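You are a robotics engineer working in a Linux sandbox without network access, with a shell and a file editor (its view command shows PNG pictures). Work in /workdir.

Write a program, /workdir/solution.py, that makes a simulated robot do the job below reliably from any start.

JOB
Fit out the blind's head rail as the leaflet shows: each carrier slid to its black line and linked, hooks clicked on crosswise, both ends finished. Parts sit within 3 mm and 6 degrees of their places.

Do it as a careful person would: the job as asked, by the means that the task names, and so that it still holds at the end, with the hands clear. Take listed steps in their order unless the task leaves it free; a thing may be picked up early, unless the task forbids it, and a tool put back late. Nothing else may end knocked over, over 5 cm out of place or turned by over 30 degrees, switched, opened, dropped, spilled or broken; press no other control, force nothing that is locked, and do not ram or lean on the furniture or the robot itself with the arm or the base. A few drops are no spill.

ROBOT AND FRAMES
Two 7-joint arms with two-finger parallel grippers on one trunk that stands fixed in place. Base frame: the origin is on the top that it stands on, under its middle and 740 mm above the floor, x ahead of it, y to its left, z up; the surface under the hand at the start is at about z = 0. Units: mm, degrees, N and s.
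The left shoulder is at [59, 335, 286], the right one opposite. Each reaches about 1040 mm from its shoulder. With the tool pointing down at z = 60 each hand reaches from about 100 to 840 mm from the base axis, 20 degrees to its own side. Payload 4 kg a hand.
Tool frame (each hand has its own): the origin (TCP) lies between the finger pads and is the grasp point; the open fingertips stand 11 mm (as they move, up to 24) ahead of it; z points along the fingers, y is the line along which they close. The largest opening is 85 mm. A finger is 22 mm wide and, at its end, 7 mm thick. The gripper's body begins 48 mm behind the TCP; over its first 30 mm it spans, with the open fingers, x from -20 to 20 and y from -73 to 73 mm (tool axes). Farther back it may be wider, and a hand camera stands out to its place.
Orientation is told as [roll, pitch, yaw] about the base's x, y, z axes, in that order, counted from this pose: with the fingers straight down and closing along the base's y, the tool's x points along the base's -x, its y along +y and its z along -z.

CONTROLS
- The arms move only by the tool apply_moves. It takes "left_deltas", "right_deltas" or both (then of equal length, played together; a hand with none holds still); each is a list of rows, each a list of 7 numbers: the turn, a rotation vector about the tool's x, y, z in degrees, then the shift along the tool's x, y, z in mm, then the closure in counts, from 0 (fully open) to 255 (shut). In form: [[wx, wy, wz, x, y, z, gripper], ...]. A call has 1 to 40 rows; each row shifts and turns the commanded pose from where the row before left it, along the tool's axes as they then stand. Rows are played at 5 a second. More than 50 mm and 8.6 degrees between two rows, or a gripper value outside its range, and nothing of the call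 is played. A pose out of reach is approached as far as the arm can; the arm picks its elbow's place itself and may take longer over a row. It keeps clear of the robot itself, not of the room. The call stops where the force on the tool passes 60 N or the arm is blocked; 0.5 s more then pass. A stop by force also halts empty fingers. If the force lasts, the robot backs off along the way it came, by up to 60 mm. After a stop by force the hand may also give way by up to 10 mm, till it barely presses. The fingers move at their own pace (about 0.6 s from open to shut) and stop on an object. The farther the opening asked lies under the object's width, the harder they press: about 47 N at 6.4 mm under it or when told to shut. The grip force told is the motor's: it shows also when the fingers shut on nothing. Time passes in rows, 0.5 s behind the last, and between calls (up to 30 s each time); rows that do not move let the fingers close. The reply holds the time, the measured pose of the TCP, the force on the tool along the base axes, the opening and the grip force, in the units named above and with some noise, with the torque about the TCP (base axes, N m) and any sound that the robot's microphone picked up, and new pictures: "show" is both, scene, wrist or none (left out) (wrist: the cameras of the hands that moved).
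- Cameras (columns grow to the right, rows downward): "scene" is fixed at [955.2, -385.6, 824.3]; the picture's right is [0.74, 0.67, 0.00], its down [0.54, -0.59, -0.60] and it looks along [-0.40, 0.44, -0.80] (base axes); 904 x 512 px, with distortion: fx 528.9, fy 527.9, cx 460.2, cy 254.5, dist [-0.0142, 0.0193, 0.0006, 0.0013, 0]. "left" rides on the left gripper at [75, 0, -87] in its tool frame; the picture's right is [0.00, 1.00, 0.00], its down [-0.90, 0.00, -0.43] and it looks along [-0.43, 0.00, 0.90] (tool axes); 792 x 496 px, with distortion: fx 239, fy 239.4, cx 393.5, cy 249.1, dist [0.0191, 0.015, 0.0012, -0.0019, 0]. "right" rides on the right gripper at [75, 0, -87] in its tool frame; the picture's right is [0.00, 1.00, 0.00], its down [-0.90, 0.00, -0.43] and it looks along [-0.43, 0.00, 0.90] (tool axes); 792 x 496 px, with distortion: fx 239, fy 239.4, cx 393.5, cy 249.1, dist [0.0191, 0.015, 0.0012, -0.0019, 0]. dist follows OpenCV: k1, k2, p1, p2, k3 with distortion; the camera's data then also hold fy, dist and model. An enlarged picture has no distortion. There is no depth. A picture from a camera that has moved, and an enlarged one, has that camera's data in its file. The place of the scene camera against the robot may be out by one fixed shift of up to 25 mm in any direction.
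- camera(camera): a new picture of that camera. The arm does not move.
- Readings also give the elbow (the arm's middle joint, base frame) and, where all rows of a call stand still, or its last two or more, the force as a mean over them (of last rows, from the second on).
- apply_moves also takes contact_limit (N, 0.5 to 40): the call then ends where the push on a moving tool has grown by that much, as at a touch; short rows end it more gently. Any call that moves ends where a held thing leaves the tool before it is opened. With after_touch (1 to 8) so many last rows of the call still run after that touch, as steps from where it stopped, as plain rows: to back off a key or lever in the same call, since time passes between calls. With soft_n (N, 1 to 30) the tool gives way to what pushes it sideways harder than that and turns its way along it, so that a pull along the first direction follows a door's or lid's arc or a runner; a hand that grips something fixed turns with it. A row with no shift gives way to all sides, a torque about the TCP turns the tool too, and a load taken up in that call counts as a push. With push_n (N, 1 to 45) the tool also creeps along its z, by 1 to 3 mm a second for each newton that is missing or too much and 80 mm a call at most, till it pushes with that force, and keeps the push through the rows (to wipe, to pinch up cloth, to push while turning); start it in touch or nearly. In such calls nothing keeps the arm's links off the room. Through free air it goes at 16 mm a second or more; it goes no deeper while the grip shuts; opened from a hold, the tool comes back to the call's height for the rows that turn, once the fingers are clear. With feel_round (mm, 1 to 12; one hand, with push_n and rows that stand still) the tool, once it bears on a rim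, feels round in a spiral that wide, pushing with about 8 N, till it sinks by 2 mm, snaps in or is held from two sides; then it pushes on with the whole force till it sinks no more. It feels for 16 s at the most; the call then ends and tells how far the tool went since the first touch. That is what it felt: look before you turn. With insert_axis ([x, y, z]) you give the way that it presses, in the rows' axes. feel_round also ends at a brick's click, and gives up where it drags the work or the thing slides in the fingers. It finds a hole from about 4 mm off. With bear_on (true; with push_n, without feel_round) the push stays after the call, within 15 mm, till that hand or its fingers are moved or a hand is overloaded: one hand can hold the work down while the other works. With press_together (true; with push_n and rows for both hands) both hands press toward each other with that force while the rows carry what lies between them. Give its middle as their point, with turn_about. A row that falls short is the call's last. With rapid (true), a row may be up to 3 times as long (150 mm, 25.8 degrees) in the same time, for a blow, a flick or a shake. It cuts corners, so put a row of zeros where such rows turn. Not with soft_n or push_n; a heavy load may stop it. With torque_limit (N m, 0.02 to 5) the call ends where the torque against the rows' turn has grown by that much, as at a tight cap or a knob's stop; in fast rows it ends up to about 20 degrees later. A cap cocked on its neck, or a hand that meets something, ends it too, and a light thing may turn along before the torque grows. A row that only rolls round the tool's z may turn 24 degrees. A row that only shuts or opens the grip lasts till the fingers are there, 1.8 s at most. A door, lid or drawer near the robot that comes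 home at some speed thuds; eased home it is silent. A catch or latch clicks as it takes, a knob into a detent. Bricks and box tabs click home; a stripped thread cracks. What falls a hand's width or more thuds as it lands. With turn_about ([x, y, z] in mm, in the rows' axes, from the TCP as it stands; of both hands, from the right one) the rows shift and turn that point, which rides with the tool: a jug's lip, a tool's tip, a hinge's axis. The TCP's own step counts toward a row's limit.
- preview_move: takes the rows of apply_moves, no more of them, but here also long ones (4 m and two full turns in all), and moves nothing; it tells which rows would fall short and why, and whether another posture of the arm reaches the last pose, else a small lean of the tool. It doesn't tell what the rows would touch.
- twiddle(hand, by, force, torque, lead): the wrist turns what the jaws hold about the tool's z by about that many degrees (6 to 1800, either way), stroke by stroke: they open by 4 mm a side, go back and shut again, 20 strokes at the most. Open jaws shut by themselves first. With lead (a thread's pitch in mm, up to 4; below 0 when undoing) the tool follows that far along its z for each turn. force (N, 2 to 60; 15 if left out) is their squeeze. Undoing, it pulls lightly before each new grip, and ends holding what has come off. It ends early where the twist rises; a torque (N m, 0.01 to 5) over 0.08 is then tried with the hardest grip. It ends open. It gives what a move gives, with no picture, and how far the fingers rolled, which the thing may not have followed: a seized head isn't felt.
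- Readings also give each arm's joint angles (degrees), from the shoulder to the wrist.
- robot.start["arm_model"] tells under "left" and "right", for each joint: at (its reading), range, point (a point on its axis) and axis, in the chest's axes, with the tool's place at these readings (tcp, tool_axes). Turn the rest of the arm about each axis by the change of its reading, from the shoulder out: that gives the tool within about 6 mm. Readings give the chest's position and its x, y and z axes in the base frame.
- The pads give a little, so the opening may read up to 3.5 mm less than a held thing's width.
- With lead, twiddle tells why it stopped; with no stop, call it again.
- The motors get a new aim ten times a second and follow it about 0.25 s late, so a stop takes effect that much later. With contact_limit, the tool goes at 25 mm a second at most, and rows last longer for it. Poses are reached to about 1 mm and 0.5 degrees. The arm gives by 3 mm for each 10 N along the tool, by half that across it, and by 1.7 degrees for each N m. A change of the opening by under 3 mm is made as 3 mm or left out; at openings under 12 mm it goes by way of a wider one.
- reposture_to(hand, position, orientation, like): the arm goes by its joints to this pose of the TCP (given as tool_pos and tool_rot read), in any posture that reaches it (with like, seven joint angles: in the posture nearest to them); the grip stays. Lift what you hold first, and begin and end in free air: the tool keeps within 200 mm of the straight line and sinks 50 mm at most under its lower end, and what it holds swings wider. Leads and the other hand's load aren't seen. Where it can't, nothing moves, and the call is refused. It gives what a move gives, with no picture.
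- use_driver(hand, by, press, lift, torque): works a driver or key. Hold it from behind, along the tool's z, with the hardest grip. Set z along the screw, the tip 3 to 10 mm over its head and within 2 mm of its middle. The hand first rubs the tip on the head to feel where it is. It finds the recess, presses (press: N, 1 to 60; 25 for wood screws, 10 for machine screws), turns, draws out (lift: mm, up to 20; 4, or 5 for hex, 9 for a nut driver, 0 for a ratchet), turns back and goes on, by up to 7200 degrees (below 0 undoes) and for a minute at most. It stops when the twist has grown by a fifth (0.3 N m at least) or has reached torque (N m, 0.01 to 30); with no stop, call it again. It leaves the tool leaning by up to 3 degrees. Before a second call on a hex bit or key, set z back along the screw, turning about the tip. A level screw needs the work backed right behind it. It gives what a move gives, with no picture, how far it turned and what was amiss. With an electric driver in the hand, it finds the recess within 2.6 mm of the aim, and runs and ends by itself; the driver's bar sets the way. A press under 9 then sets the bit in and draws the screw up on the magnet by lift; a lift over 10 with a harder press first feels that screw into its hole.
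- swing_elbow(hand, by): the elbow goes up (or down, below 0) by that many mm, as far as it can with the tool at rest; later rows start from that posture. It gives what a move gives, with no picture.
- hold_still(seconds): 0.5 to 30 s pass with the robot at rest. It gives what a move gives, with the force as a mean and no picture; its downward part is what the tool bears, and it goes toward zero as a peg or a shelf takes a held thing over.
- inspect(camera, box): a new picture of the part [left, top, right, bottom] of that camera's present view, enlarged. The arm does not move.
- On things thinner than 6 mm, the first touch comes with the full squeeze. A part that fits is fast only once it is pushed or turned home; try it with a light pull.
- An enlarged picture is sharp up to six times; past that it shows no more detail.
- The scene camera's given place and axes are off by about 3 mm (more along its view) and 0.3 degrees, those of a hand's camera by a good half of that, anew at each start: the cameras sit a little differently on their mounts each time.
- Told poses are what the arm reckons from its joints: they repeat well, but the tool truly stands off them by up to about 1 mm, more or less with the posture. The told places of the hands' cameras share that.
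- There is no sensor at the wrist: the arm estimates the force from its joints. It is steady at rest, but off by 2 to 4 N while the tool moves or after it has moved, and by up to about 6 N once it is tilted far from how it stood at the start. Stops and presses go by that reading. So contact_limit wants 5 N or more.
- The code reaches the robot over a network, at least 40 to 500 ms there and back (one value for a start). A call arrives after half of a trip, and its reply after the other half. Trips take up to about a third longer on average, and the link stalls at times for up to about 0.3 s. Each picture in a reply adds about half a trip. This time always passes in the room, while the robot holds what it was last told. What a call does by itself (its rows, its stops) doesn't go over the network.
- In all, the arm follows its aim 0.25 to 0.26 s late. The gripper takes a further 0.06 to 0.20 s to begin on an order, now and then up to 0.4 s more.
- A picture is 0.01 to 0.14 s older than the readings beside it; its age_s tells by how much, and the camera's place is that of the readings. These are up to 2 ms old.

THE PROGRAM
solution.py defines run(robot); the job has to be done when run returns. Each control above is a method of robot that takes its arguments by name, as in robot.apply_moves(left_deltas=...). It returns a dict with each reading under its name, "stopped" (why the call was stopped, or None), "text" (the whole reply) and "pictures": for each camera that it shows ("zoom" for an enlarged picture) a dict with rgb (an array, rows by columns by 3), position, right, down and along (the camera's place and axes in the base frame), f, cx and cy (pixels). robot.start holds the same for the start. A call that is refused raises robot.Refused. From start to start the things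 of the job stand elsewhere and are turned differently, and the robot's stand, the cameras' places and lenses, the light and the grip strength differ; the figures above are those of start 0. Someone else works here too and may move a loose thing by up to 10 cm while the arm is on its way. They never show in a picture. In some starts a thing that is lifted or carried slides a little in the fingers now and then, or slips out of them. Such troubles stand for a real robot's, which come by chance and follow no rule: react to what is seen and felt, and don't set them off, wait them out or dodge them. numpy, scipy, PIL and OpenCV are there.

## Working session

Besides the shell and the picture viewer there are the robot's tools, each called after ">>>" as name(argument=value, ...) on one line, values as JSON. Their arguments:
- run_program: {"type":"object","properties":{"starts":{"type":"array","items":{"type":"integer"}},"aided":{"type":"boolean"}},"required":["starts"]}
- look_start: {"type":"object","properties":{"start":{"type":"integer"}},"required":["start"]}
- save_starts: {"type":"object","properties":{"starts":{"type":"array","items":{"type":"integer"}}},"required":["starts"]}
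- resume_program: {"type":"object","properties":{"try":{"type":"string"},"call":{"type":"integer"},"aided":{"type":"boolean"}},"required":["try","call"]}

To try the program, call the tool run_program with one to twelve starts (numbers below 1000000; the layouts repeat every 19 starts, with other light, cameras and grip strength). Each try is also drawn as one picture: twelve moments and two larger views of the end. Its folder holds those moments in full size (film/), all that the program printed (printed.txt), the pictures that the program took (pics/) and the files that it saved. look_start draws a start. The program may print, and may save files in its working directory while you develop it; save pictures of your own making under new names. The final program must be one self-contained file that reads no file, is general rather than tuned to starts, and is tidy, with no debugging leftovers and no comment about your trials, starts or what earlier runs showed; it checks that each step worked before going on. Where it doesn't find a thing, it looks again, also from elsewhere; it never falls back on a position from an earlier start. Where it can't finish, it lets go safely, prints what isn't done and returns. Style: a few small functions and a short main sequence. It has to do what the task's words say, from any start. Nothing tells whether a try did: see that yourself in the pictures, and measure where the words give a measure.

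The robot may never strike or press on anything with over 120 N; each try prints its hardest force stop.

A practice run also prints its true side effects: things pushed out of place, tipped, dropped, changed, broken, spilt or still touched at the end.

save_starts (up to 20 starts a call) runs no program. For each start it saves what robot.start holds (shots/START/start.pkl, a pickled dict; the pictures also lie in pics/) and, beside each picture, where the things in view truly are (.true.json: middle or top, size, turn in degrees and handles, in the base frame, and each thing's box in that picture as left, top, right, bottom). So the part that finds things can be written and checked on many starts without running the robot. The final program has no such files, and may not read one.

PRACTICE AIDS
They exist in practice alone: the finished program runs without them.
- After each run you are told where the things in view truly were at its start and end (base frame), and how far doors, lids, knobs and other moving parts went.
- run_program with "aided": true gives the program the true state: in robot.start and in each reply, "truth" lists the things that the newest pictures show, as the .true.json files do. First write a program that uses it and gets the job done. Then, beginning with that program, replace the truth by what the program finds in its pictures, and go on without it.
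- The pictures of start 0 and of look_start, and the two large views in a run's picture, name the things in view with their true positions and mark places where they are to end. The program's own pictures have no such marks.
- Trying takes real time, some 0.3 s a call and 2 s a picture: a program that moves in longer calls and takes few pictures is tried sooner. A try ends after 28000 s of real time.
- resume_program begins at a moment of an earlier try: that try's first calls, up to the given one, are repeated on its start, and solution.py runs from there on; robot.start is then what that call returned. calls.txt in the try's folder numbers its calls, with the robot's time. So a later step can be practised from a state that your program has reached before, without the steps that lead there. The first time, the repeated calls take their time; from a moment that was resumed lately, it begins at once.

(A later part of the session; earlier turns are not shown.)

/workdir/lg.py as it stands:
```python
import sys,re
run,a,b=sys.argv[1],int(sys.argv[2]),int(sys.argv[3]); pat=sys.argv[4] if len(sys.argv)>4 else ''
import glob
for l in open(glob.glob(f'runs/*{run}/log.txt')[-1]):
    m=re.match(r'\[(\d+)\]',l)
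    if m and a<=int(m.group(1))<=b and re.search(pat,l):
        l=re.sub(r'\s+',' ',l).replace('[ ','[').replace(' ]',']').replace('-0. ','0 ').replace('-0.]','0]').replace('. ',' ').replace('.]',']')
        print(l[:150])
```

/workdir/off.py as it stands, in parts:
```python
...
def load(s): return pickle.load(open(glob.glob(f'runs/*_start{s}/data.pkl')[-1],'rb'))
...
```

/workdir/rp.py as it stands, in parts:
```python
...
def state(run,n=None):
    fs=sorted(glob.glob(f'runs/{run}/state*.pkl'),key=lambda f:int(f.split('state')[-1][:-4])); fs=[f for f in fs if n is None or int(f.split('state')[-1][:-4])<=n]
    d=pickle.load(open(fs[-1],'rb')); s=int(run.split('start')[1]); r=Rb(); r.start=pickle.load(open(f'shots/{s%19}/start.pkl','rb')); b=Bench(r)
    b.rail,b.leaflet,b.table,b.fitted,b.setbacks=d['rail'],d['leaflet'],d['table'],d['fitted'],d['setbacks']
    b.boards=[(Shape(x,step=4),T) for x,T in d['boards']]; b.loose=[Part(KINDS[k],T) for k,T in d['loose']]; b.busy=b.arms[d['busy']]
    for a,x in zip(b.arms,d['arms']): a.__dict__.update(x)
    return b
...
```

```bash
cd /workdir && for s in 155 157 158 162; do echo "== $s"; python3 lg.py 029_start$s 0 9999 'TROUBLE|PUT_ON 16'; done; python3 lg.py 029_start155 0 9999 'stock' | head -3;  grep -a "stock" runs/029_start155/log.txt | tail -7 | cut -c1-200
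```

```text
== 155
[103] TROUBLE put_in the carrier did not come between the fingers 
[747] PUT_ON 16 
[747] TROUBLE put_on a place is out of reach 
[769] PUT_ON 16 
[769] TROUBLE put_on a place is out of reach 
[791] PUT_ON 16 
[791] TROUBLE put_on a place is out of reach 
[813] PUT_ON 16 
[813] TROUBLE put_on a place is out of reach 
[835] PUT_ON 16 
[835] TROUBLE put_on a place is out of reach 
[857] PUT_ON 16 
[857] TROUBLE put_on a place is out of reach 
== 157
[84] TROUBLE put_in the right hand lost its part 
[358] TROUBLE put_in the right hand lost its part 
[667] TROUBLE put_on the right hand lost its part 
[837] PUT_ON 16 
[924] TROUBLE put_on the wand eye does not go onto its pin 
[926] TROUBLE make_safe the left hand lost its part 
[947] PUT_ON 16 
[987] TROUBLE put_on the left hand lost its part 
[1008] PUT_ON 16 
[1106] TROUBLE put_on the wand eye does not go onto its pin 
[1132] PUT_ON 16 
== 158
[308] TROUBLE put_in the left hand lost its part 
[595] TROUBLE put_on the right hand lost its part 
[778] PUT_ON 16 
[790] TROUBLE put_on the left hand lost its part 
[811] PUT_ON 16 
[952] TROUBLE put_on the wand eye could not be taken 
[973] PUT_ON 16 
[999] TROUBLE put_on the left hand lost its part 
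[1020] PUT_ON 16 
[1020] TROUBLE put_on no wand eye was found 
[1042] PUT_ON 16 
[1042] TROUBLE put_on no wand eye was found 
[1064] PUT_ON 16 
[1064] TROUBLE put_on no wand eye was found 
== 162
[38] TROUBLE put_in the carrier did not come between the fingers 
[752] PUT_ON 16 
[893] TROUBLE put_on the wand eye could not be taken 
[914] PUT_ON 16 
[26] stock [369.7 -134.3] [('ca', 486, 429, 29), ('ca', 418, 186, 24), ('ca', 402, 346, 26), ('ca', 602, 163, 31), ('ca', 493, 326, 32), ('st', 643, 2
[124] stock [369.9 -134.4] [('ca', 418, 186, 24), ('ca', 485, 429, 28), ('ca', 492, 326, 32), ('ca', 542, 272, 32), ('st', 643, 248, 7), ('li', 331, -
[769] stock [369.8 -138] [('ey', 654, 309, 8)] 
[26] stock [ 369.7 -134.3] [('ca', 486, 429, 29), ('ca', 418, 186, 24), ('ca', 402, 346, 26), ('ca', 602, 163, 31), ('ca', 493, 326, 32), ('st', 643, 248, 7), ('li', 332, -180, 9), ('li', 579, -16, 11
[124] stock [ 369.9 -134.4] [('ca', 418, 186, 24), ('ca', 485, 429, 28), ('ca', 492, 326, 32), ('ca', 542, 272, 32), ('st', 643, 248, 7), ('li', 331, -181, 7), ('li', 579, -16, 12), ('li', 565, -79, 1
[769] stock [ 369.8 -138. ] [('ey', 654, 309, 8)]
[791] stock [ 370.2 -137.9] [('ey', 653, 311, 8)]
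[813] stock [ 370.  -138.1] [('ey', 653, 310, 8)]
[835] stock [ 370.  -137.8] [('ey', 654, 311, 8)]
[857] stock [ 369.8 -138.2] [('ey', 654, 309, 8)]
```

```bash
cd /workdir && ls runs/029_start155 | grep -v '^v' | head -60; ls shots/3 shots/3/pics; python3 - <<'E'
import json,glob
for s in range(19):
    for f in glob.glob(f'shots/{s}/pics/*scene*.true.json'):
        j=json.load(open(f))
        j=j if isinstance(j,list) else j.get('things',j)
        print(s,[ (t['name']) for t in j][:30] if s==0 else '')
E
```

```text
calls.txt
film
film.png
log.txt
pics
poses.txt
printed.txt
solution.py
state0.pkl
state103.pkl
state124.pkl
state167.pkl
state207.pkl
state243.pkl
state26.pkl
state277.pkl
state337.pkl
state395.pkl
state400.pkl
state404.pkl
state408.pkl
state412.pkl
state416.pkl
state421.pkl
state440.pkl
state460.pkl
state479.pkl
state498.pkl
state541.pkl
state590.pkl
state643.pkl
state697.pkl
state747.pkl
state769.pkl
state791.pkl
state813.pkl
state835.pkl
state857.pkl
state92.pkl
survey124.pkl
survey26.pkl
survey769.pkl
survey791.pkl
survey813.pkl
survey835.pkl
survey857.pkl
shots/3:
pics
start.pkl

shots/3/pics:
000_left.json
000_left.png
000_left.true.json
000_right.json
000_right.png
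000_right.true.json
000_scene.json
000_scene.png
000_scene.true.json
0 ['blind head rail', 'slat carrier', 'slat carrier', 'slat carrier', 'slat carrier', 'slat carrier', 'red end stop', 'grey end plug', 'blue spacer link', 'blue spacer link', 'blue spacer link', 'blue spacer link', 'black slat hook', 'black slat hook', 'black slat hook', 'black slat hook']
1 
2 
3 
4 
5 
6 
7 
8 
9 
10 
11 
12 
13 
14 
15 
16 
17 
18 
```

```bash
cd /workdir && python3 - <<'E'
import json,glob
for s in range(19):
    seen={}
    for f in glob.glob(f'shots/{s}/pics/*.true.json'):
        j=json.load(open(f))
        j=j if isinstance(j,list) else j.get('things',j)
        for t in j:
            if 'eye' in t['name'] or 'wand' in t['name']: seen=t
    print(s,{k:v for k,v in seen.items() if k!='box'})
E
python3 - <<'E'
import sys; sys.path.insert(0,'/workdir')
from rp import *
b=state('029_start155',769)
p=b.loose[0]; print(p.T.round(2), p.middle)
print([(a.shoulder,a.upper,a.fore,a.length) for a in b.arms])
E
```

```text
0 {}
1 {}
2 {}
3 {}
4 {}
5 {}
6 {}
7 {}
8 {}
9 {}
10 {}
11 {}
12 {}
13 {}
14 {}
15 {}
16 {}
17 {}
18 {}
[[ -0.45   0.88  -0.12 656.06]
 [  0.03  -0.12  -0.99 325.75]
 [ -0.89  -0.45   0.02   8.38]
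 [  0.     0.     0.     1.  ]] [654.15 309.82   8.76]
[(array([ 58.5, 335.1, 285.8]), np.float64(420.8349914158755), np.float64(314.452619642451), np.float64(309.50003231017604)), (array([  63.4, -334.1,  285.8]), np.float64(420.82511807162854), np.float64(314.3219209663876), np.float64(309.50003231017604))]
```

View /workdir/runs/029_start155/film.png

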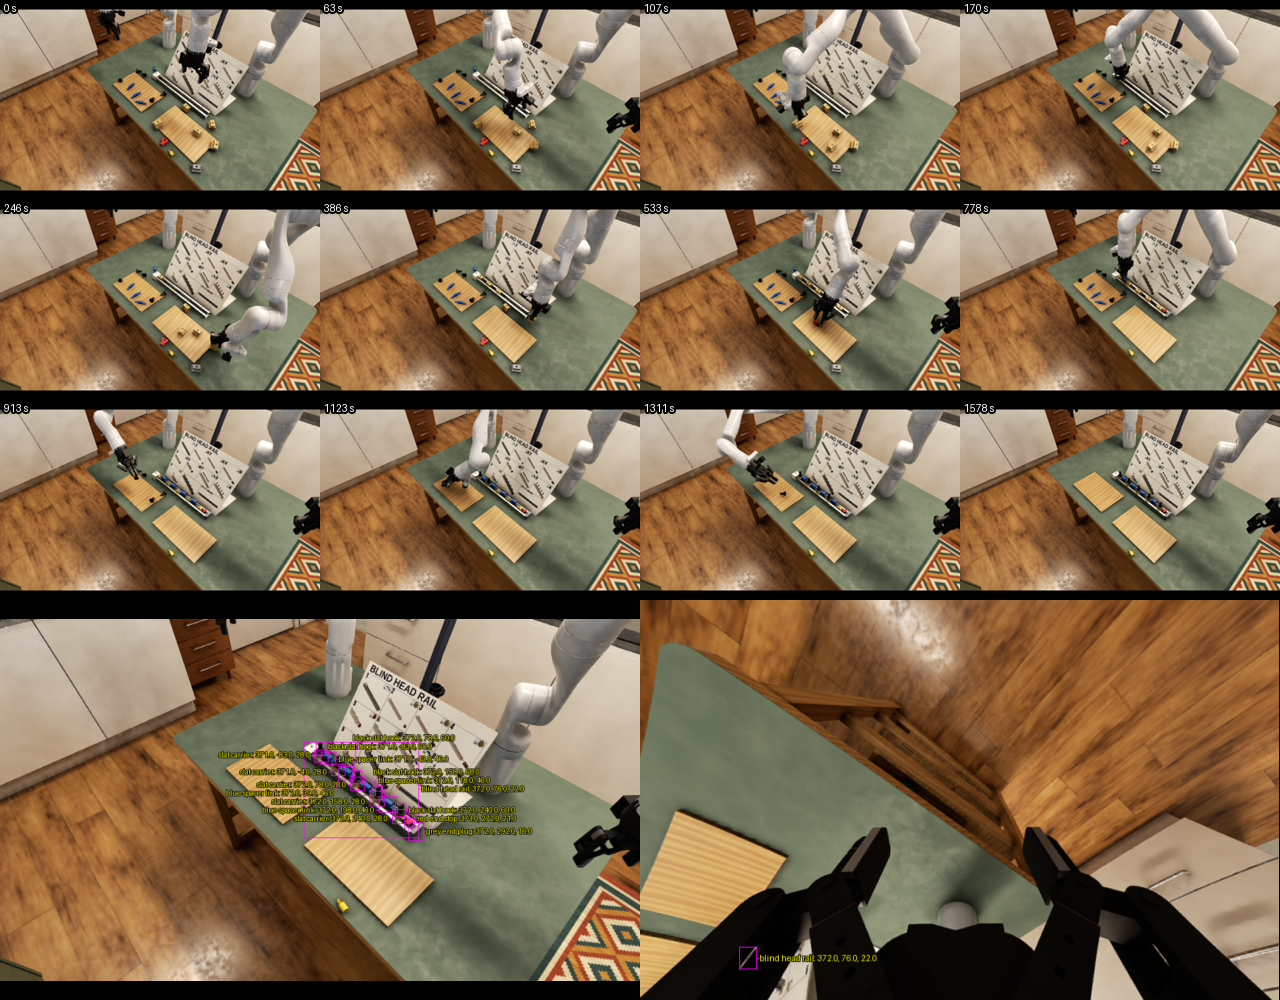

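```bash
cd /workdir && python3 lg.py 029_start155 747 770 'plan|seen|TROUBLE'; echo; for s in 156 157 158 159 160 161 162; do echo "== $s"; n=$(grep -a "PUT_ON 16" runs/029_start$s/log.txt | head -1 | sed 's/\[\([0-9]*\)\].*/\1/'); python3 lg.py 029_start$s $n 9999 'plan wand|seen|TROUBLE|stock|CHECK' | cut -c1-130; done
```

```text
[747] plan wand eye [654.8 309.7 8] right cost 5.4 w 16 tilt 60 -> [550 80 0] 30 crowd 0.0 2.1s 
[747] TROUBLE put_on a place is out of reach 
[769] plan wand eye [654.1 309.8 8.8] right cost 5.9 w 16 tilt 59 -> [530 -60 8] 30 crowd 0.0 1.4s 
[769] TROUBLE put_on a place is out of reach 

== 156
[774] CHECK_SEAT 15 
[774] plan wand eye [614.3 166.4 15.1] left cost 6.2 w 4 tilt 31 -> [530 -120 8] 60 crowd 0.9 2.1s 
[781] seen wand eye 0.71 [613.1 166.7 15.2] was [614.3 166.4 15.1] tilt 90 low 7.1 
[781] plan wand eye [613.1 166.7 15.2] left cost 5.7 w 4 tilt 32 -> [530 180 8] 60 crowd 1.2 1.3s 
[791] plan wand eye [530 180 24.1] left cost 0.1 w 4 tilt 0 -> FINAL 0 crowd 0.0 0.6s 
[795] seen wand eye 0.77 [529.5 180.6 24] was [530 180 24.1] tilt 0 low 7.9 
[795] plan wand eye [529.5 180.6 24] left cost 0.1 w 4 tilt 0 -> FINAL 0 crowd 0.0 0.4s 
[816] CHECK_SEAT 16 
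== 157
[837] CHECK_SEAT 15 
[837] plan wand eye [528.2 77.9 16.4] right cost 5.9 w 4 tilt 21 -> [530 120 8] 75 crowd 0.8 4.5s 
[841] seen wand eye 0.76 [528.8 76.6 15.5] was [528.2 77.9 16.4] tilt 89 low 7.3 
[841] plan wand eye [528.8 76.6 15.5] right cost 8.1 w 4 tilt 12 -> [522 133.9 16] 0 crowd 0.2 4.7s 
[851] plan wand eye [530 120 16] right cost 4.8 w 16 tilt 45 -> [530 120 8] 45 crowd 0.9 3.2s 
[855] seen wand eye 0.78 [530.5 121.2 14.9] was [530 120 16] tilt 90 low 6.9 
[855] plan wand eye [530.5 121.2 14.9] right cost 6.0 w 16 tilt 61 -> [530 120 8] 30 crowd 1.2 5.0s 
[865] plan wand eye [530 120 24.1] left cost 0.8 w 4 tilt 0 -> FINAL 0 crowd 0.0 0.5s 
[870] seen wand eye 0.68 [529 121.6 23.3] was [530 120 24.1] tilt 0 low 7.3 
[870] plan wand eye [529 121.6 23.3] left cost 0.0 w 4 tilt 0 -> FINAL 0 crowd 0.0 0.5s 
[924] TROUBLE put_on the wand eye does not go onto its pin 
[926] TROUBLE make_safe the left hand lost its part 
[947] stock [367.8 -235.8] [('ey', 560, 42, 14)] 
[947] plan wand eye [560.2 42.6 14.3] right cost 13.0 w 4 tilt 15 -> [522 133.9 16] 0 crowd 0.7 7.0s 
[951] seen wand eye 0.72 [561.4 39.7 15.2] was [560.2 42.6 14.3] tilt 90 low 7.2 
[951] plan wand eye [561.4 39.7 15.2] right cost 11.8 w 4 tilt 11 -> [522 133.9 16] 0 crowd 0.4 6.0s 
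[961] plan wand eye [530 120 16] right cost 6.4 w 16 tilt 45 -> [530 120 8] 45 crowd 0.9 1.1s 
[965] seen wand eye 0.74 [528 120.1 15] was [530 120 16] tilt 90 low 7.0 
[965] plan wand eye [528 120.1 15] right cost 8.7 w 16 tilt 61 -> [530 120 8] 30 crowd 1.2 2.8s 
[975] plan wand eye [530 120 24.1] left cost 2.4 w 4 tilt 0 -> FINAL 0 crowd 0.0 0.5s 
[980] seen wand eye 0.74 [528.6 121 23.5] was [530 120 24.1] tilt 0 low 7.4 
[980] plan wand eye [528.6 121 23.5] left cost 1.6 w 4 tilt 0 -> FINAL 0 crowd 0.0 0.4s 
[987] TROUBLE put_on the left hand lost its part 
[1008] stock [368 -235.8] [('ey', 423, -103, 9)] 
[1008] plan wand eye [423.5 -103.6 9.1] right cost 8.9 w 4 tilt 18 -> [530 120 8] 75 crowd 0.0 0.5s 
[1012] seen wand eye 0.75 [423.9 -105 8] was [423.5 -103.6 9.1] tilt 90 low 0.0 
[1012] plan wand eye [423.9 -105 8] right cost 11.8 w 4 tilt 11 -> [530 136 16] 0 crowd 0.0 1.1s 
[1022] plan wand eye [530 120 16] right cost 7.3 w 16 tilt 45 -> [530 120 8] 45 crowd 0.9 2.6s 
[1026] seen wand eye 0.73 [528.4 121 15.6] was [530 120 16] tilt 90 low 7.5 
[1026] plan wand eye [528.4 121 15.6] left cost 11.0 w 4 tilt 18 -> [570 380 0] 75 crowd 1.2 5.3s 
[1031] seen wand eye 0.74 [528.1 121.4 15.4] was [528.4 121 15.6] tilt 90 low 7.4 
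[1031] plan wand eye [528.1 121.4 15.4] left cost 11.5 w 16 tilt 19 -> [522 133.9 16] 15 crowd 0.4 4.9s 
[1041] plan wand eye [530 120 16] right cost 8.0 w 16 tilt 75 -> [530 120 8] 15 crowd 1.1 2.7s 
[1046] seen wand eye 0.8 [530.9 120.6 15.5] was [530 120 16] tilt 90 low 7.5 
[1046] plan wand eye [530.9 120.6 15.5] right cost 10.1 w 16 tilt 61 -> [530 120 8] 30 crowd 1.0 3.7s 
[1056] plan wand eye [530 120 24.1] left cost 1.8 w 4 tilt 0 -> FINAL 0 crowd 0.0 0.4s 
[1061] seen wand eye 0.72 [529.1 120.4 23.8] was [530 120 24.1] tilt 0 low 7.7 
[1061] plan wand eye [529.1 120.4 23.8] left cost 1.6 w 4 tilt 0 -> FINAL 0 crowd 0.0 0.4s 
[1106] TROUBLE put_on the wand eye does not go onto its pin 
[1132] stock [367.2 -233.8] [('ey', 527, 122, 24)] 
[1132] plan wand eye [527.6 122.5 24.1] left cost 3.3 w 4 tilt 0 -> FINAL 0 crowd 0.0 0.4s 
[1137] seen wand eye 0.71 [527.5 121.4 24.8] was [527.6 122.5 24.1] tilt 0 low 8.8 
[1137] plan wand eye [527.5 121.4 24.8] left cost 2.5 w 4 tilt 0 -> FINAL 0 crowd 0.0 0.5s 
[1155] CHECK_SEAT 16 
== 158
[778] CHECK_SEAT 15 
[778] plan wand eye [523.9 416.9 15.2] left cost 4.3 w 4 tilt 29 -> [570 480 0] 60 crowd 0.0 1.7s 
[782] seen wand eye 0.81 [521.3 417.2 15.9] was [523.9 416.9 15.2] tilt 89 low 7.7 
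[782] plan wand eye [521.3 417.2 15.9] left cost 4.3 w 4 tilt 31 -> [570 480 0] 60 crowd 0.0 0.5s 
[790] TROUBLE put_on the left hand lost its part 
[811] stock [366.3 -96.7] [('ey', 568, 440, 8)] 
[811] plan wand eye [568.7 440.8 8.2] left cost 9.7 w 16 tilt 25 -> [442 533.9 8] 30 crowd 0.0 0.5s 
[816] seen wand eye 0.69 [566.9 439.6 8] was [568.7 440.8 8.2] tilt 91 low 0.0 
[816] plan wand eye [566.9 439.6 8] left cost 9.7 w 16 tilt 45 -> [442 533.9 8] 45 crowd 0.0 0.4s 
[826] plan wand eye [450 520 8] left cost 5.7 w 16 tilt 30 -> [550 500 0] 60 crowd 0.0 0.5s 
[830] seen wand eye 0.75 [448.4 519 8.1] was [450 520 8] tilt 90 low 0.0 
[830] plan wand eye [448.4 519 8.1] left cost 9.6 w 16 tilt 46 -> [442 533.9 8] 45 crowd 0.0 0.4s 
[840] plan wand eye [450 520 8] left cost 5.7 w 16 tilt 30 -> [550 500 0] 60 crowd 0.0 0.5s 
[844] seen wand eye 0.74 [449.3 518.6 8] was [450 520 8] tilt 90 low 0.0 
[844] plan wand eye [449.3 518.6 8] left cost 9.6 w 16 tilt 46 -> [442 533.9 8] 45 crowd 0.0 0.4s 
[854] plan wand eye [450 520 8] left cost 5.7 w 16 tilt 30 -> [550 500 0] 60 crowd 0.0 0.5s 
[858] seen wand eye 0.56 [451.7 521 9.3] was [450 520 8] tilt 94 low 1.2 
[858] plan wand eye [451.7 521 9.3] left cost 8.6 w 16 tilt 21 -> [436.1 512 8] 15 crowd 0.0 0.5s 
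[868] plan wand eye [450 520 8] left cost 5.7 w 16 tilt 30 -> [550 500 0] 60 crowd 0.0 0.4s 
[872] seen wand eye 0.65 [449.9 520.6 8] was [450 520 8] tilt 90 low 0.0 
[872] plan wand eye [449.9 520.6 8] left cost 9.7 w 16 tilt 20 -> [436.1 512 8] 15 crowd 0.0 0.4s 
[882] plan wand eye [450 520 8] left cost 5.7 w 16 tilt 30 -> [550 500 0] 60 crowd 0.0 0.4s 
[886] seen wand eye 0.73 [450.7 519.1 8] was [450 520 8] tilt 90 low 0.0 
[886] plan wand eye [450.7 519.1 8] left cost 9.7 w 16 tilt 19 -> [436.1 512 8] 15 crowd 0.0 0.4s 
[896] plan wand eye [450 520 8] left cost 5.7 w 16 tilt 30 -> [550 500 0] 60 crowd 0.0 0.5s 
[900] seen wand eye 0.78 [450.7 518.5 8] was [450 520 8] tilt 90 low 0.0 
[900] plan wand eye [450.7 518.5 8] left cost 9.6 w 16 tilt 19 -> [436.1 512 8] 15 crowd 0.0 0.4s 
[910] plan wand eye [450 520 8] left cost 5.7 w 16 tilt 30 -> [550 500 0] 60 crowd 0.0 0.5s 
[914] seen wand eye 0.73 [451.4 518.2 8] was [450 520 8] tilt 90 low 0.0 
[914] plan wand eye [451.4 518.2 8] left cost 9.6 w 16 tilt 19 -> [436.1 512 8] 15 crowd 0.0 0.4s 
[924] plan wand eye [450 520 8] left cost 5.7 w 16 tilt 30 -> [550 500 0] 60 crowd 0.0 0.4s 
[928] seen wand eye 0.69 [450.7 518.8 8] was [450 520 8] tilt 91 low 0.0 
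[928] plan wand eye [450.7 518.8 8] left cost 9.6 w 16 tilt 20 -> [436.1 512 8] 15 crowd 0.0 0.4s 
[938] plan wand eye [450 520 8] left cost 5.7 w 16 tilt 30 -> [550 500 0] 60 crowd 0.0 0.5s 
[942] seen wand eye 0.75 [449 520.6 8.1] was [450 520 8] tilt 90 low 0.1 
[942] plan wand eye [449 520.6 8.1] left cost 9.3 w 4 tilt 13 -> [542 486.1 8] 0 crowd 0.0 0.5s 
[952] TROUBLE put_on the wand eye could not be taken 
[973] stock [365.7 -96.6] [('ey', 553, 493, 17)] 
[973] plan wand eye [553.3 493.8 17.3] left cost 6.5 w 16 tilt 53 -> [570 580 0] 45 crowd 0.0 0.4s 
[978] seen wand eye 0.64 [549.3 500.3 8.4] was [553.3 493.8 17.3] tilt 90 low 0.3 
[978] plan wand eye [549.3 500.3 8.4] left cost 6.8 w 4 tilt 18 -> [570 580 0] 75 crowd 0.0 0.4s 
[988] plan wand eye [570 580 16.1] left cost 1.1 w 4 tilt 0 -> FINAL 0 crowd 0.0 0.4s 
[992] seen wand eye 0.79 [570.6 580.3 16.7] was [570 580 16.1] tilt 0 low 0.6 
[992] plan wand eye [570.6 580.3 16.7] left cost 1.1 w 4 tilt 0 -> FINAL 0 crowd 0.0 0.4s 
[999] TROUBLE put_on the left hand lost its part 
[1020] stock [366.1 -96.7] [] 
[1020] TROUBLE put_on no wand eye was found 
[1042] stock [366.9 -96.4] [] 
[1042] TROUBLE put_on no wand eye was found 
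[1064] stock [366.5 -96.8] [] 
[1064] TROUBLE put_on no wand eye was found 
== 159
[775] CHECK_SEAT 15 
[775] plan wand eye [679.9 60.9 16.7] left cost 5.8 w 4 tilt 17 -> [590 60 8] 75 crowd 0.5 3.0s 
[779] seen wand eye 0.75 [680.6 60.1 15.6] was [679.9 60.9 16.7] tilt 89 low 7.4 
[779] plan wand eye [680.6 60.1 15.6] left cost 6.4 w 4 tilt 18 -> [590 60 8] 75 crowd 1.2 1.7s 
[789] plan wand eye [590 60 24.1] left cost 0.3 w 4 tilt 0 -> FINAL 0 crowd 0.0 0.6s 
[793] seen wand eye 0.74 [589.6 60.3 23] was [590 60 24.1] tilt 0 low 6.9 
[793] plan wand eye [589.6 60.3 23] left cost 0.3 w 4 tilt 0 -> FINAL 0 crowd 0.0 0.3s 
[815] CHECK_SEAT 16 
== 160
[771] CHECK_SEAT 15 
[771] plan wand eye [619.4 434.8 20.4] left cost 0.1 w 4 tilt 1 -> FINAL 0 crowd 0.0 1.6s 
[775] seen wand eye 0.82 [620.8 432.5 23.1] was [619.4 434.8 20.4] tilt 0 low 7.0 
[775] plan wand eye [620.8 432.5 23.1] left cost 0.1 w 4 tilt 0 -> FINAL 0 crowd 0.0 0.4s 
[793] CHECK_SEAT 16 
== 161
[812] CHECK_SEAT 15 
[812] plan wand eye [533.5 27.9 15.7] left cost 5.5 w 16 tilt 60 -> [550 -60 0] 30 crowd 0.0 4.0s 
[816] seen wand eye 0.64 [533.7 26.7 16.2] was [533.5 27.9 15.7] tilt 89 low 8.0 
[816] plan wand eye [533.7 26.7 16.2] left cost 6.3 w 16 tilt 60 -> [550 -60 0] 30 crowd 0.6 3.7s 
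[826] plan wand eye [550 -60 16.1] right cost 0.8 w 4 tilt 0 -> FINAL 0 crowd 0.0 0.5s 
[831] seen wand eye 0.78 [550.1 -59.6 16.1] was [550 -60 16.1] tilt 0 low -0.0 
[831] plan wand eye [550.1 -59.6 16.1] right cost 0.0 w 4 tilt 0 -> FINAL 0 crowd 0.0 0.5s 
[848] CHECK_SEAT 16 
== 162
[752] CHECK_SEAT 15 
[752] plan wand eye [629.7 351 16.1] left cost 7.2 w 4 tilt 18 -> [590 260 8] 75 crowd 1.0 4.1s 
[757] seen wand eye 0.77 [629.6 350.8 15.5] was [629.7 351 16.1] tilt 90 low 7.5 
[757] plan wand eye [629.6 350.8 15.5] left cost 9.1 w 16 tilt 19 -> [550 476 8] 15 crowd 0.5 6.3s 
[767] plan wand eye [550 460 8] left cost 4.9 w 16 tilt 30 -> [550 460 0] 60 crowd 0.0 0.6s 
[771] seen wand eye 0.77 [550.9 460.8 8.3] was [550 460 8] tilt 90 low 0.3 
[771] plan wand eye [550.9 460.8 8.3] left cost 7.8 w 4 tilt 11 -> [534 460 8] 0 crowd 0.0 0.5s 
[781] plan wand eye [550 460 8] left cost 4.9 w 16 tilt 30 -> [550 460 0] 60 crowd 0.0 0.5s 
[785] seen wand eye 0.8 [549.1 461.6 8] was [550 460 8] tilt 90 low 0.0 
[785] plan wand eye [549.1 461.6 8] left cost 7.7 w 4 tilt 12 -> [534 460 8] 0 crowd 0.0 0.5s 
[795] plan wand eye [550 460 8] left cost 4.9 w 16 tilt 30 -> [550 460 0] 60 crowd 0.0 0.5s 
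[799] seen wand eye 0.83 [549.2 458.3 8] was [550 460 8] tilt 90 low 0.0 
[799] plan wand eye [549.2 458.3 8] left cost 7.8 w 4 tilt 11 -> [534 460 8] 0 crowd 0.0 0.5s 
[809] plan wand eye [550 460 8] left cost 4.9 w 16 tilt 30 -> [550 460 0] 60 crowd 0.0 0.6s 
[813] seen wand eye 0.66 [550.2 461.4 8] was [550 460 8] tilt 90 low 0.0 
[813] plan wand eye [550.2 461.4 8] left cost 7.7 w 4 tilt 11 -> [534 460 8] 0 crowd 0.0 0.5s 
[823] plan wand eye [550 460 8] left cost 4.9 w 16 tilt 30 -> [550 460 0] 60 crowd 0.0 0.5s 
[827] seen wand eye 0.81 [549.3 461.3 8] was [550 460 8] tilt 90 low 0.0 
[827] plan wand eye [549.3 461.3 8] left cost 7.7 w 4 tilt 12 -> [534 460 8] 0 crowd 0.0 0.5s 
[837] plan wand eye [550 460 8] left cost 4.9 w 16 tilt 30 -> [550 460 0] 60 crowd 0.0 0.5s 
[841] seen wand eye 0.83 [549.6 461.1 8] was [550 460 8] tilt 90 low 0.0 
[841] plan wand eye [549.6 461.1 8] left cost 7.7 w 4 tilt 11 -> [534 460 8] 0 crowd 0.0 0.5s 
[851] plan wand eye [550 460 8] left cost 4.9 w 16 tilt 30 -> [550 460 0] 60 crowd 0.0 0.6s 
[855] seen wand eye 0.8 [549.7 461.4 8] was [550 460 8] tilt 90 low 0.0 
[855] plan wand eye [549.7 461.4 8] left cost 7.7 w 4 tilt 12 -> [534 460 8] 0 crowd 0.0 0.6s 
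[865] plan wand eye [550 460 8] left cost 4.9 w 16 tilt 30 -> [550 460 0] 60 crowd 0.0 0.6s 
[869] seen wand eye 0.81 [549.2 456.9 8] was [550 460 8] tilt 90 low 0.0 
[869] plan wand eye [549.2 456.9 8] left cost 7.8 w 4 tilt 11 -> [534 460 8] 0 crowd 0.0 0.6s 
[879] plan wand eye [550 460 8] left cost 4.9 w 16 tilt 30 -> [550 460 0] 60 crowd 0.0 0.9s 
[883] seen wand eye 0.76 [550.1 461.4 8] was [550 460 8] tilt 90 low 0.0 
[883] plan wand eye [550.1 461.4 8] left cost 7.7 w 4 tilt 12 -> [536.1 452 8] 0 crowd 0.0 0.7s 
[893] TROUBLE put_on the wand eye could not be taken 
[914] stock [406.8 -182.3] [('ey', 550, 457, 8)] 
[914] plan wand eye [550.9 457.9 8.8] left cost 7.3 w 4 tilt 19 -> [590 260 8] 75 crowd 0.0 0.5s 
[919] seen wand eye 0.77 [551 458.3 8] was [550.9 457.9 8.8] tilt 91 low 0.0 
[919] plan wand eye [551 458.3 8] left cost 8.4 w 4 tilt 12 -> [550 444 8] 0 crowd 0.0 0.7s 
[929] plan wand eye [550 460 8] left cost 5.1 w 16 tilt 60 -> [550 460 0] 30 crowd 0.0 0.6s 
[933] seen wand eye 0.77 [548.7 459 8.3] was [550 460 8] tilt 90 low 0.3 
[933] plan wand eye [548.7 459 8.3] left cost 9.0 w 16 tilt 32 -> [550 444 8] 30 crowd 0.0 0.6s 
[943] plan wand eye [550 460 8] left cost 5.1 w 16 tilt 60 -> [550 460 0] 30 crowd 0.0 0.6s 
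[947] seen wand eye 0.77 [551.9 460 8.4] was [550 460 8] tilt 90 low 0.4 
[947] plan wand eye [551.9 460 8.4] left cost 5.5 w 16 tilt 61 -> [550 460 0] 30 crowd 0.0 0.7s 
[957] plan wand eye [550 460 16.1] left cost 0.3 w 4 tilt 0 -> FINAL 0 crowd 0.0 0.5s 
[961] seen wand eye 0.72 [550.8 459.4 16.4] was [550 460 16.1] tilt 0 low 0.3 
[961] plan wand eye [550.8 459.4 16.4] left cost 0.3 w 4 tilt 0 -> FINAL 0 crowd 0.0 0.5s 
[985] CHECK_SEAT 16 
```

```bash
cd /workdir && python3 lg.py 029_start157 870 926 | cut -c1-140; echo; python3 lg.py 029_start157 980 987 | cut -c1-140;  echo; python3 lg.py 029_start158 782 790 | cut -c1-140; echo;  python3 lg.py 029_start158 992 999 | cut -c1-140
```

```text
[870] seen wand eye 0.68 [529 121.6 23.3] was [530 120 24.1] tilt 0 low 7.3 
[870] plan wand eye [529 121.6 23.3] left cost 0.0 w 4 tilt 0 -> FINAL 0 crowd 0.0 0.5s 
[871] fingers 13.0 12.5 [-1.2 0.4 -0.9] 
[872] l [529.4 121.6 112] e [0.5 0 0] 0.1 F [-1.4 0.1 0.7] w 12.5 p [532 52 6] 
[873] l [528.4 121.6 83.5] e [-0.5 0 0] 0.1 F [-1.3 -0.7 1.4] w 12.5 p [525 48 6] 
[874] l [528.3 121.4 53.7] e [-0.7 -0.2 0.2] 0.1 F [-0.7 0 0.4] w 12.5 p [519 44 6] 
[875] fingers 0 3.8 [-0.6 0.1 0] 
[876] l [371.4 -225.7 144.5] e [0 -0.4 0.5] 0.0 F [-0.3 -0.2 -1] w 3.8 p [663 75 29] 
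[877] l [371.8 -224.8 110.3] e [0.4 0.5 0.1] 0.1 F [-0.1 -0.8 0.1] w 3.8 p [655 70 29] 
[878] fit eye 0.74 [0.4 -0.1 0.1 0 0 0] in rail [15.7 -0.6 64.2] 
[878] fit eye 0.77 [0.9 -0.1 3.4 0 0 0] in rail [16.2 -0.6 63.5] 
[878] lines 0.81 
[878] fit rail 0.7 [0.2 1.4 0 0 0 0] 
[879] l [370.5 -225.1 95.1] e [0.6 0.4 0] 0.2 F [-1 -0.2 0.4] w 3.8 p [651 68 29] 
[880] l [369.3 -225.8 81.1] e [-0.6 -0.3 2] 0.2 F [0.4 0.2 0.7] w 3.8 p [649 66 29] STOP the force on the tool changed by as much as 
[881] l [369.5 -225.6 81.1] e [-0.4 -0.1 2] 0.1 F [-0.1 -0.1 3.4] w 3.8 p [649 66 29] 
[882] l [369.9 -226 81] e [0 -0.5 6.9] 0.2 F [-1.7 2.2 10.6] w 3.8 p [649 66 29] 
[883] l [369.9 -226.1 80.9] e [0 -0.6 9.8] 0.2 F [-2.5 3.9 14.9] w 3.8 p [649 66 29] 
[884] l [370.1 -226.2 80.9] e [0.2 -0.7 12.8] 0.2 F [-3.3 5.8 19.4] w 3.8 p [649 66 29] 
[885] l [370.3 -226.3 80.8] e [0.4 -0.8 15.7] 0.2 F [-4 7.2 23.5] w 3.8 p [649 66 29] 
[886] l [370.1 -225.8 81] e [0.2 -0.3 0.7] 0.1 F [-0.8 -0.4 2.7] w 3.8 p [649 66 29] 
[887] l [369.9 -225 109.4] e [0 0.5 -0.7] 0.2 F [-0.3 1 -0.5] w 3.8 p [654 70 29] 
[888] fit eye 0.75 [0.2 0.1 0 0 -0.1 0] in rail [15.5 0 63.3] 
[888] fit eye 0.78 [1.5 0.2 1.7 0 0.1 0] in rail [16.8 0.1 61] 
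[888] lines 0.8 
[888] fit rail 0.67 [1.8 -0.3 0 0 0 0.1] 
[889] l [370.5 -223.4 94.9] e [0.2 0.4 -0.2] 0.1 F [-1.1 1.1 0.5] w 3.8 p [650 68 29] 
[890] l [370.6 -224.1 81] e [0.3 -0.3 1.9] 0.1 F [-1.3 -0.1 3.1] w 3.8 p [648 66 29] 
[891] l [370.6 -224.2 80.9] e [0.3 -0.4 6.8] 0.1 F [-2.7 2.8 10.8] w 3.8 p [648 66 29] 
[892] l [370.6 -224.2 80.8] e [0.3 -0.4 9.7] 0.1 F [-3.7 4.6 15.5] w 3.8 p [648 66 29] 
[893] l [370.7 -224.3 80.8] e [0.4 -0.5 12.7] 0.1 F [-4.2 5.5 18.3] w 3.8 p [648 66 29] 
[894] l [370.6 -224.3 80.7] e [0.3 -0.5 15.6] 0.2 F [-3.9 6.2 22.1] w 3.8 p [647 66 29] 
[895] l [370.7 -224 81] e [0.4 -0.2 0.8] 0.1 F [-0.6 0 3.2] w 3.8 p [648 66 29] 
[896] l [370.3 -223.8 110.3] e [0 0 0.2] 0.1 F [-0.4 1 0.2] w 3.8 p [653 70 29] 
[897] fit eye 0.76 [0 0 0 0 0 0] in rail [14.9 0 64.1] 
[897] fit eye 0.78 [0.1 0 4 0 -0.5 0] in rail [15 0 64.1] 
[897] lines 0.79 
[897] fit rail 0.68 [0.2 0.2 0 0 0 0] 
[898] l [368.8 -223.4 95.1] e [0 0.2 -0.1] 0.2 F [-0.8 0.8 0.7] w 3.8 p [649 68 29] 
[899] l [369 -224.1 80.9] e [0.2 -0.5 1.7] 0.1 F [-0.7 -0.1 2.8] w 3.8 p [647 66 29] 
[900] l [369.2 -224.3 80.8] e [0.4 -0.7 6.6] 0.2 F [-1.4 2.7 10.9] w 3.8 p [647 66 29] 
[901] l [369.2 -224.3 80.7] e [0.4 -0.7 9.5] 0.3 F [-2.4 4.5 15.3] w 3.8 p [647 66 29] 
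[902] l [369.3 -224.4 80.7] e [0.5 -0.8 12.5] 0.3 F [-3.3 6.3 19.9] w 3.8 p [648 66 29] 
[903] l [369.4 -224.5 80.6] e [0.6 -0.9 15.4] 0.3 F [-3.8 7.3 22.7] w 3.8 p [647 66 29] 
[904] l [369.1 -224.3 80.9] e [0.3 -0.7 0.8] 0.2 F [0.2 -0.4 2.7] w 3.8 p [647 66 29] 
[905] l [369.5 -223.7 109.7] e [0.7 -0.1 -0.5] 0.6 F [-1.1 0.7 -0.7] w 3.8 p [654 70 30] 
[906] fit eye 0.75 [0.1 0 0 0 -0.1 0] in rail [15 0.9 63.5] 
[906] fit eye 0.73 [1.5 0 1.3 0 0.2 0] in rail [16.4 0.9 60.9] 
[906] lines 0.8 
[906] fit rail 0.66 [0.5 2 0 0 0 -0.2] 
[907] l [369.6 -222.9 95.3] e [0.2 0.2 0.1] 0.4 F [-1.3 -0.3 0.4] w 3.8 p [647 67 30] 
[908] l [368.7 -222.9 88.2] e [-0.7 0.2 9] 0.3 F [-0.8 -0.3 0.9] w 3.8 p [646 66 30] STOP the force on the tool changed by as much as 
[909] l [369.7 -223.4 88.4] e [0.3 -0.3 9.2] 0.4 F [-0.7 -0.3 0.9] w 3.8 p [647 66 30] STOP the force on the tool changed by as much as 
[910] l [369 -223.1 110.2] e [-0.4 0 0] 0.4 F [-0.8 0.2 -0.9] w 3.8 p [652 70 29] 
[911] fit eye 0.65 [0.1 0.1 0 0 -0.1 0] in rail [15.1 -0.9 64] 
[911] fit eye 0.73 [0.3 0.1 4.1 0 -0.9 0] in rail [15.2 -0.9 64.2] 
[911] lines 0.79 
[911] fit rail 0.68 [-1 -0.3 0 0 0 -0.1] 
[912] l [368.3 -221.6 95.3] e [-0.2 0.7 0.3] 0.4 F [-1.1 0.3 0.3] w 3.8 p [644 66 30] 
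[913] l [368.3 -222.6 81] e [-0.2 -0.3 2] 0.2 F [-1.4 0.1 4] w 3.8 p [641 64 30] 
[914] l [368.4 -222.9 80.9] e [-0.1 -0.6 6.9] 0.2 F [-2.7 2.5 10.2] w 3.8 p [641 64 30] 
[915] l [368.3 -222.9 80.8] e [-0.2 -0.6 9.8] 0.3 F [-2.1 2 13.6] w 3.8 p [640 64 30] 
[916] l [368.4 -223 80.8] e [-0.1 -0.7 12.8] 0.3 F [-3.9 4.4 18.3] w 3.8 p [641 64 30] 
[917] l [368.4 -223 80.7] e [-0.1 -0.7 15.7] 0.2 F [-3.8 5.2 22.3] w 3.8 p [640 64 30] 
[918] l [368.2 -222.6 81] e [-0.3 -0.3 0.8] 0.2 F [-1.1 -0.1 2.9] w 3.8 p [641 64 30] 
[919] l [368.3 -221.5 110.1] e [-0.2 0.8 0.1] 0.2 F [-1.5 0.4 -1.3] w 3.8 p [646 68 30] 
[920] fit eye 0.78 [0 -0.1 0 0 0 0] in rail [16.9 0.3 64.1] 
[920] fit eye 0.78 [0.2 -0.1 3.6 0 0.5 0] in rail [17 0.3 63.6] 
[920] lines 0.81 
[920] fit rail 0.67 [1.6 0.5 0 0 0 0.1] 
[921] l [368 -223.2 95.1] e [0 0.1 0.1] 0.3 F [-0.6 0 0.5] w 3.8 p [644 66 30] 
[922] l [367.8 -222.9 88.2] e [-0.2 0.4 9.2] 0.3 F [-1 1 0.5] w 3.8 p [643 65 30] STOP the force on the tool changed by as much as 
[923] l [367.9 -223 88.3] e [-0.1 0.3 9.3] 0.3 F [-1.2 1.2 0.6] w 3.8 p [643 65 30] STOP the force on the tool changed by as much as 
[924] l [367.7 -222.8 109.9] e [-0.3 0.5 -0.1] 0.2 F [-1.3 0.1 -0.7] w 3.8 p [646 68 30] 
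[924] TROUBLE put_on the wand eye does not go onto its pin 
[924] MAKE_SAFE 
[926] fingers 10 9.9 [-0.5 -0.6 0.3] 
[926] TROUBLE make_safe the left hand lost its part 
[926] MAKE_SAFE 
[926] SURVEY 

[980] seen wand eye 0.74 [528.6 121 23.5] was [530 120 24.1] tilt 0 low 7.4 
[980] plan wand eye [528.6 121 23.5] left cost 1.6 w 4 tilt 0 -> FINAL 0 crowd 0.0 0.4s 
[981] fingers 13.0 13.4 [-1.7 0.8 0.1] 
[982] l [529.1 120.1 113.1] e [0.6 -0.5 1.1] 0.3 F [-0.5 -0.6 0.8] w 13.4 p [535 53 37] 
[983] l [528.9 120.5 84.3] e [0.4 -0.1 0.6] 0.3 F [0.1 1.1 0.6] w 13.4 p [528 49 37] 
[984] l [528.5 121.2 54.2] e [-0.1 0.4 0.5] 0.1 F [0.7 -0.3 -0.2] w 13.4 p [522 45 38] 
[985] fingers 0 3.8 [0.5 -0.4 -0.1] 
[987] fingers 10 9.9 [-0.8 0.3 -0.6] 
[987] TROUBLE put_on the left hand lost its part 
[987] MAKE_SAFE 
[987] SURVEY 

[782] seen wand eye 0.81 [521.3 417.2 15.9] was [523.9 416.9 15.2] tilt 89 low 7.7 
[782] plan wand eye [521.3 417.2 15.9] left cost 4.3 w 4 tilt 31 -> [570 480 0] 60 crowd 0.0 0.5s 
[783] fingers 13.0 12.9 [2.1 -0.2 0.2] 
[784] l [504.9 454.3 111.4] e [0.1 0.2 -0.6] 0.2 F [1.2 -0.1 0.2] w 12.9 p [451 49 -33] 
[785] l [504.5 454.1 56.2] e [-0.3 0 0.2] 0.2 F [4.2 1.5 -0.5] w 12.9 p [442 43 -25] 
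[786] l [512.1 440.7 29.9] e [-0.8 -0.2 -0.4] 0.2 F [1.6 -0.2 0.9] w 12.9 p [440 40 -21] 
[787] fingers 0 4.2 [1.7 -0.2 1] 
[788] l [569.5 494.9 143.4] e [-0.5 0.6 -0.6] 0.4 F [3.2 1.5 -1] w 4.2 p [664 104 136] 
[790] fingers 10 9.9 [2 2.3 0.6] 
[790] TROUBLE put_on the left hand lost its part 
[790] MAKE_SAFE 
[790] SURVEY 

[992] seen wand eye 0.79 [570.6 580.3 16.7] was [570 580 16.1] tilt 0 low 0.6 
[992] plan wand eye [570.6 580.3 16.7] left cost 1.1 w 4 tilt 0 -> FINAL 0 crowd 0.0 0.4s 
[993] fingers 13.0 12.9 [0.6 0.6 -0.7] 
[994] l [570.4 580.8 112] e [0.1 0.5 0] 0.2 F [1.4 -1.9 -0.5] w 12.9 p [582 59 84] 
[995] l [570.1 580.1 76.9] e [-0.2 -0.2 0] 0.3 F [0.3 -0.5 0.6] w 12.9 p [574 54 84] 
[996] l [570.1 580.2 46.8] e [-0.3 -0.1 -0.1] 0.3 F [0.1 -0.3 -0.2] w 12.9 p [569 50 84] 
[997] fingers 0 4.2 [0.3 -0.3 0.1] 
[999] fingers 10 9.9 [-0.3 -0.3 0.5] 
[999] TROUBLE put_on the left hand lost its part 
[999] MAKE_SAFE 
[999] SURVEY 
```

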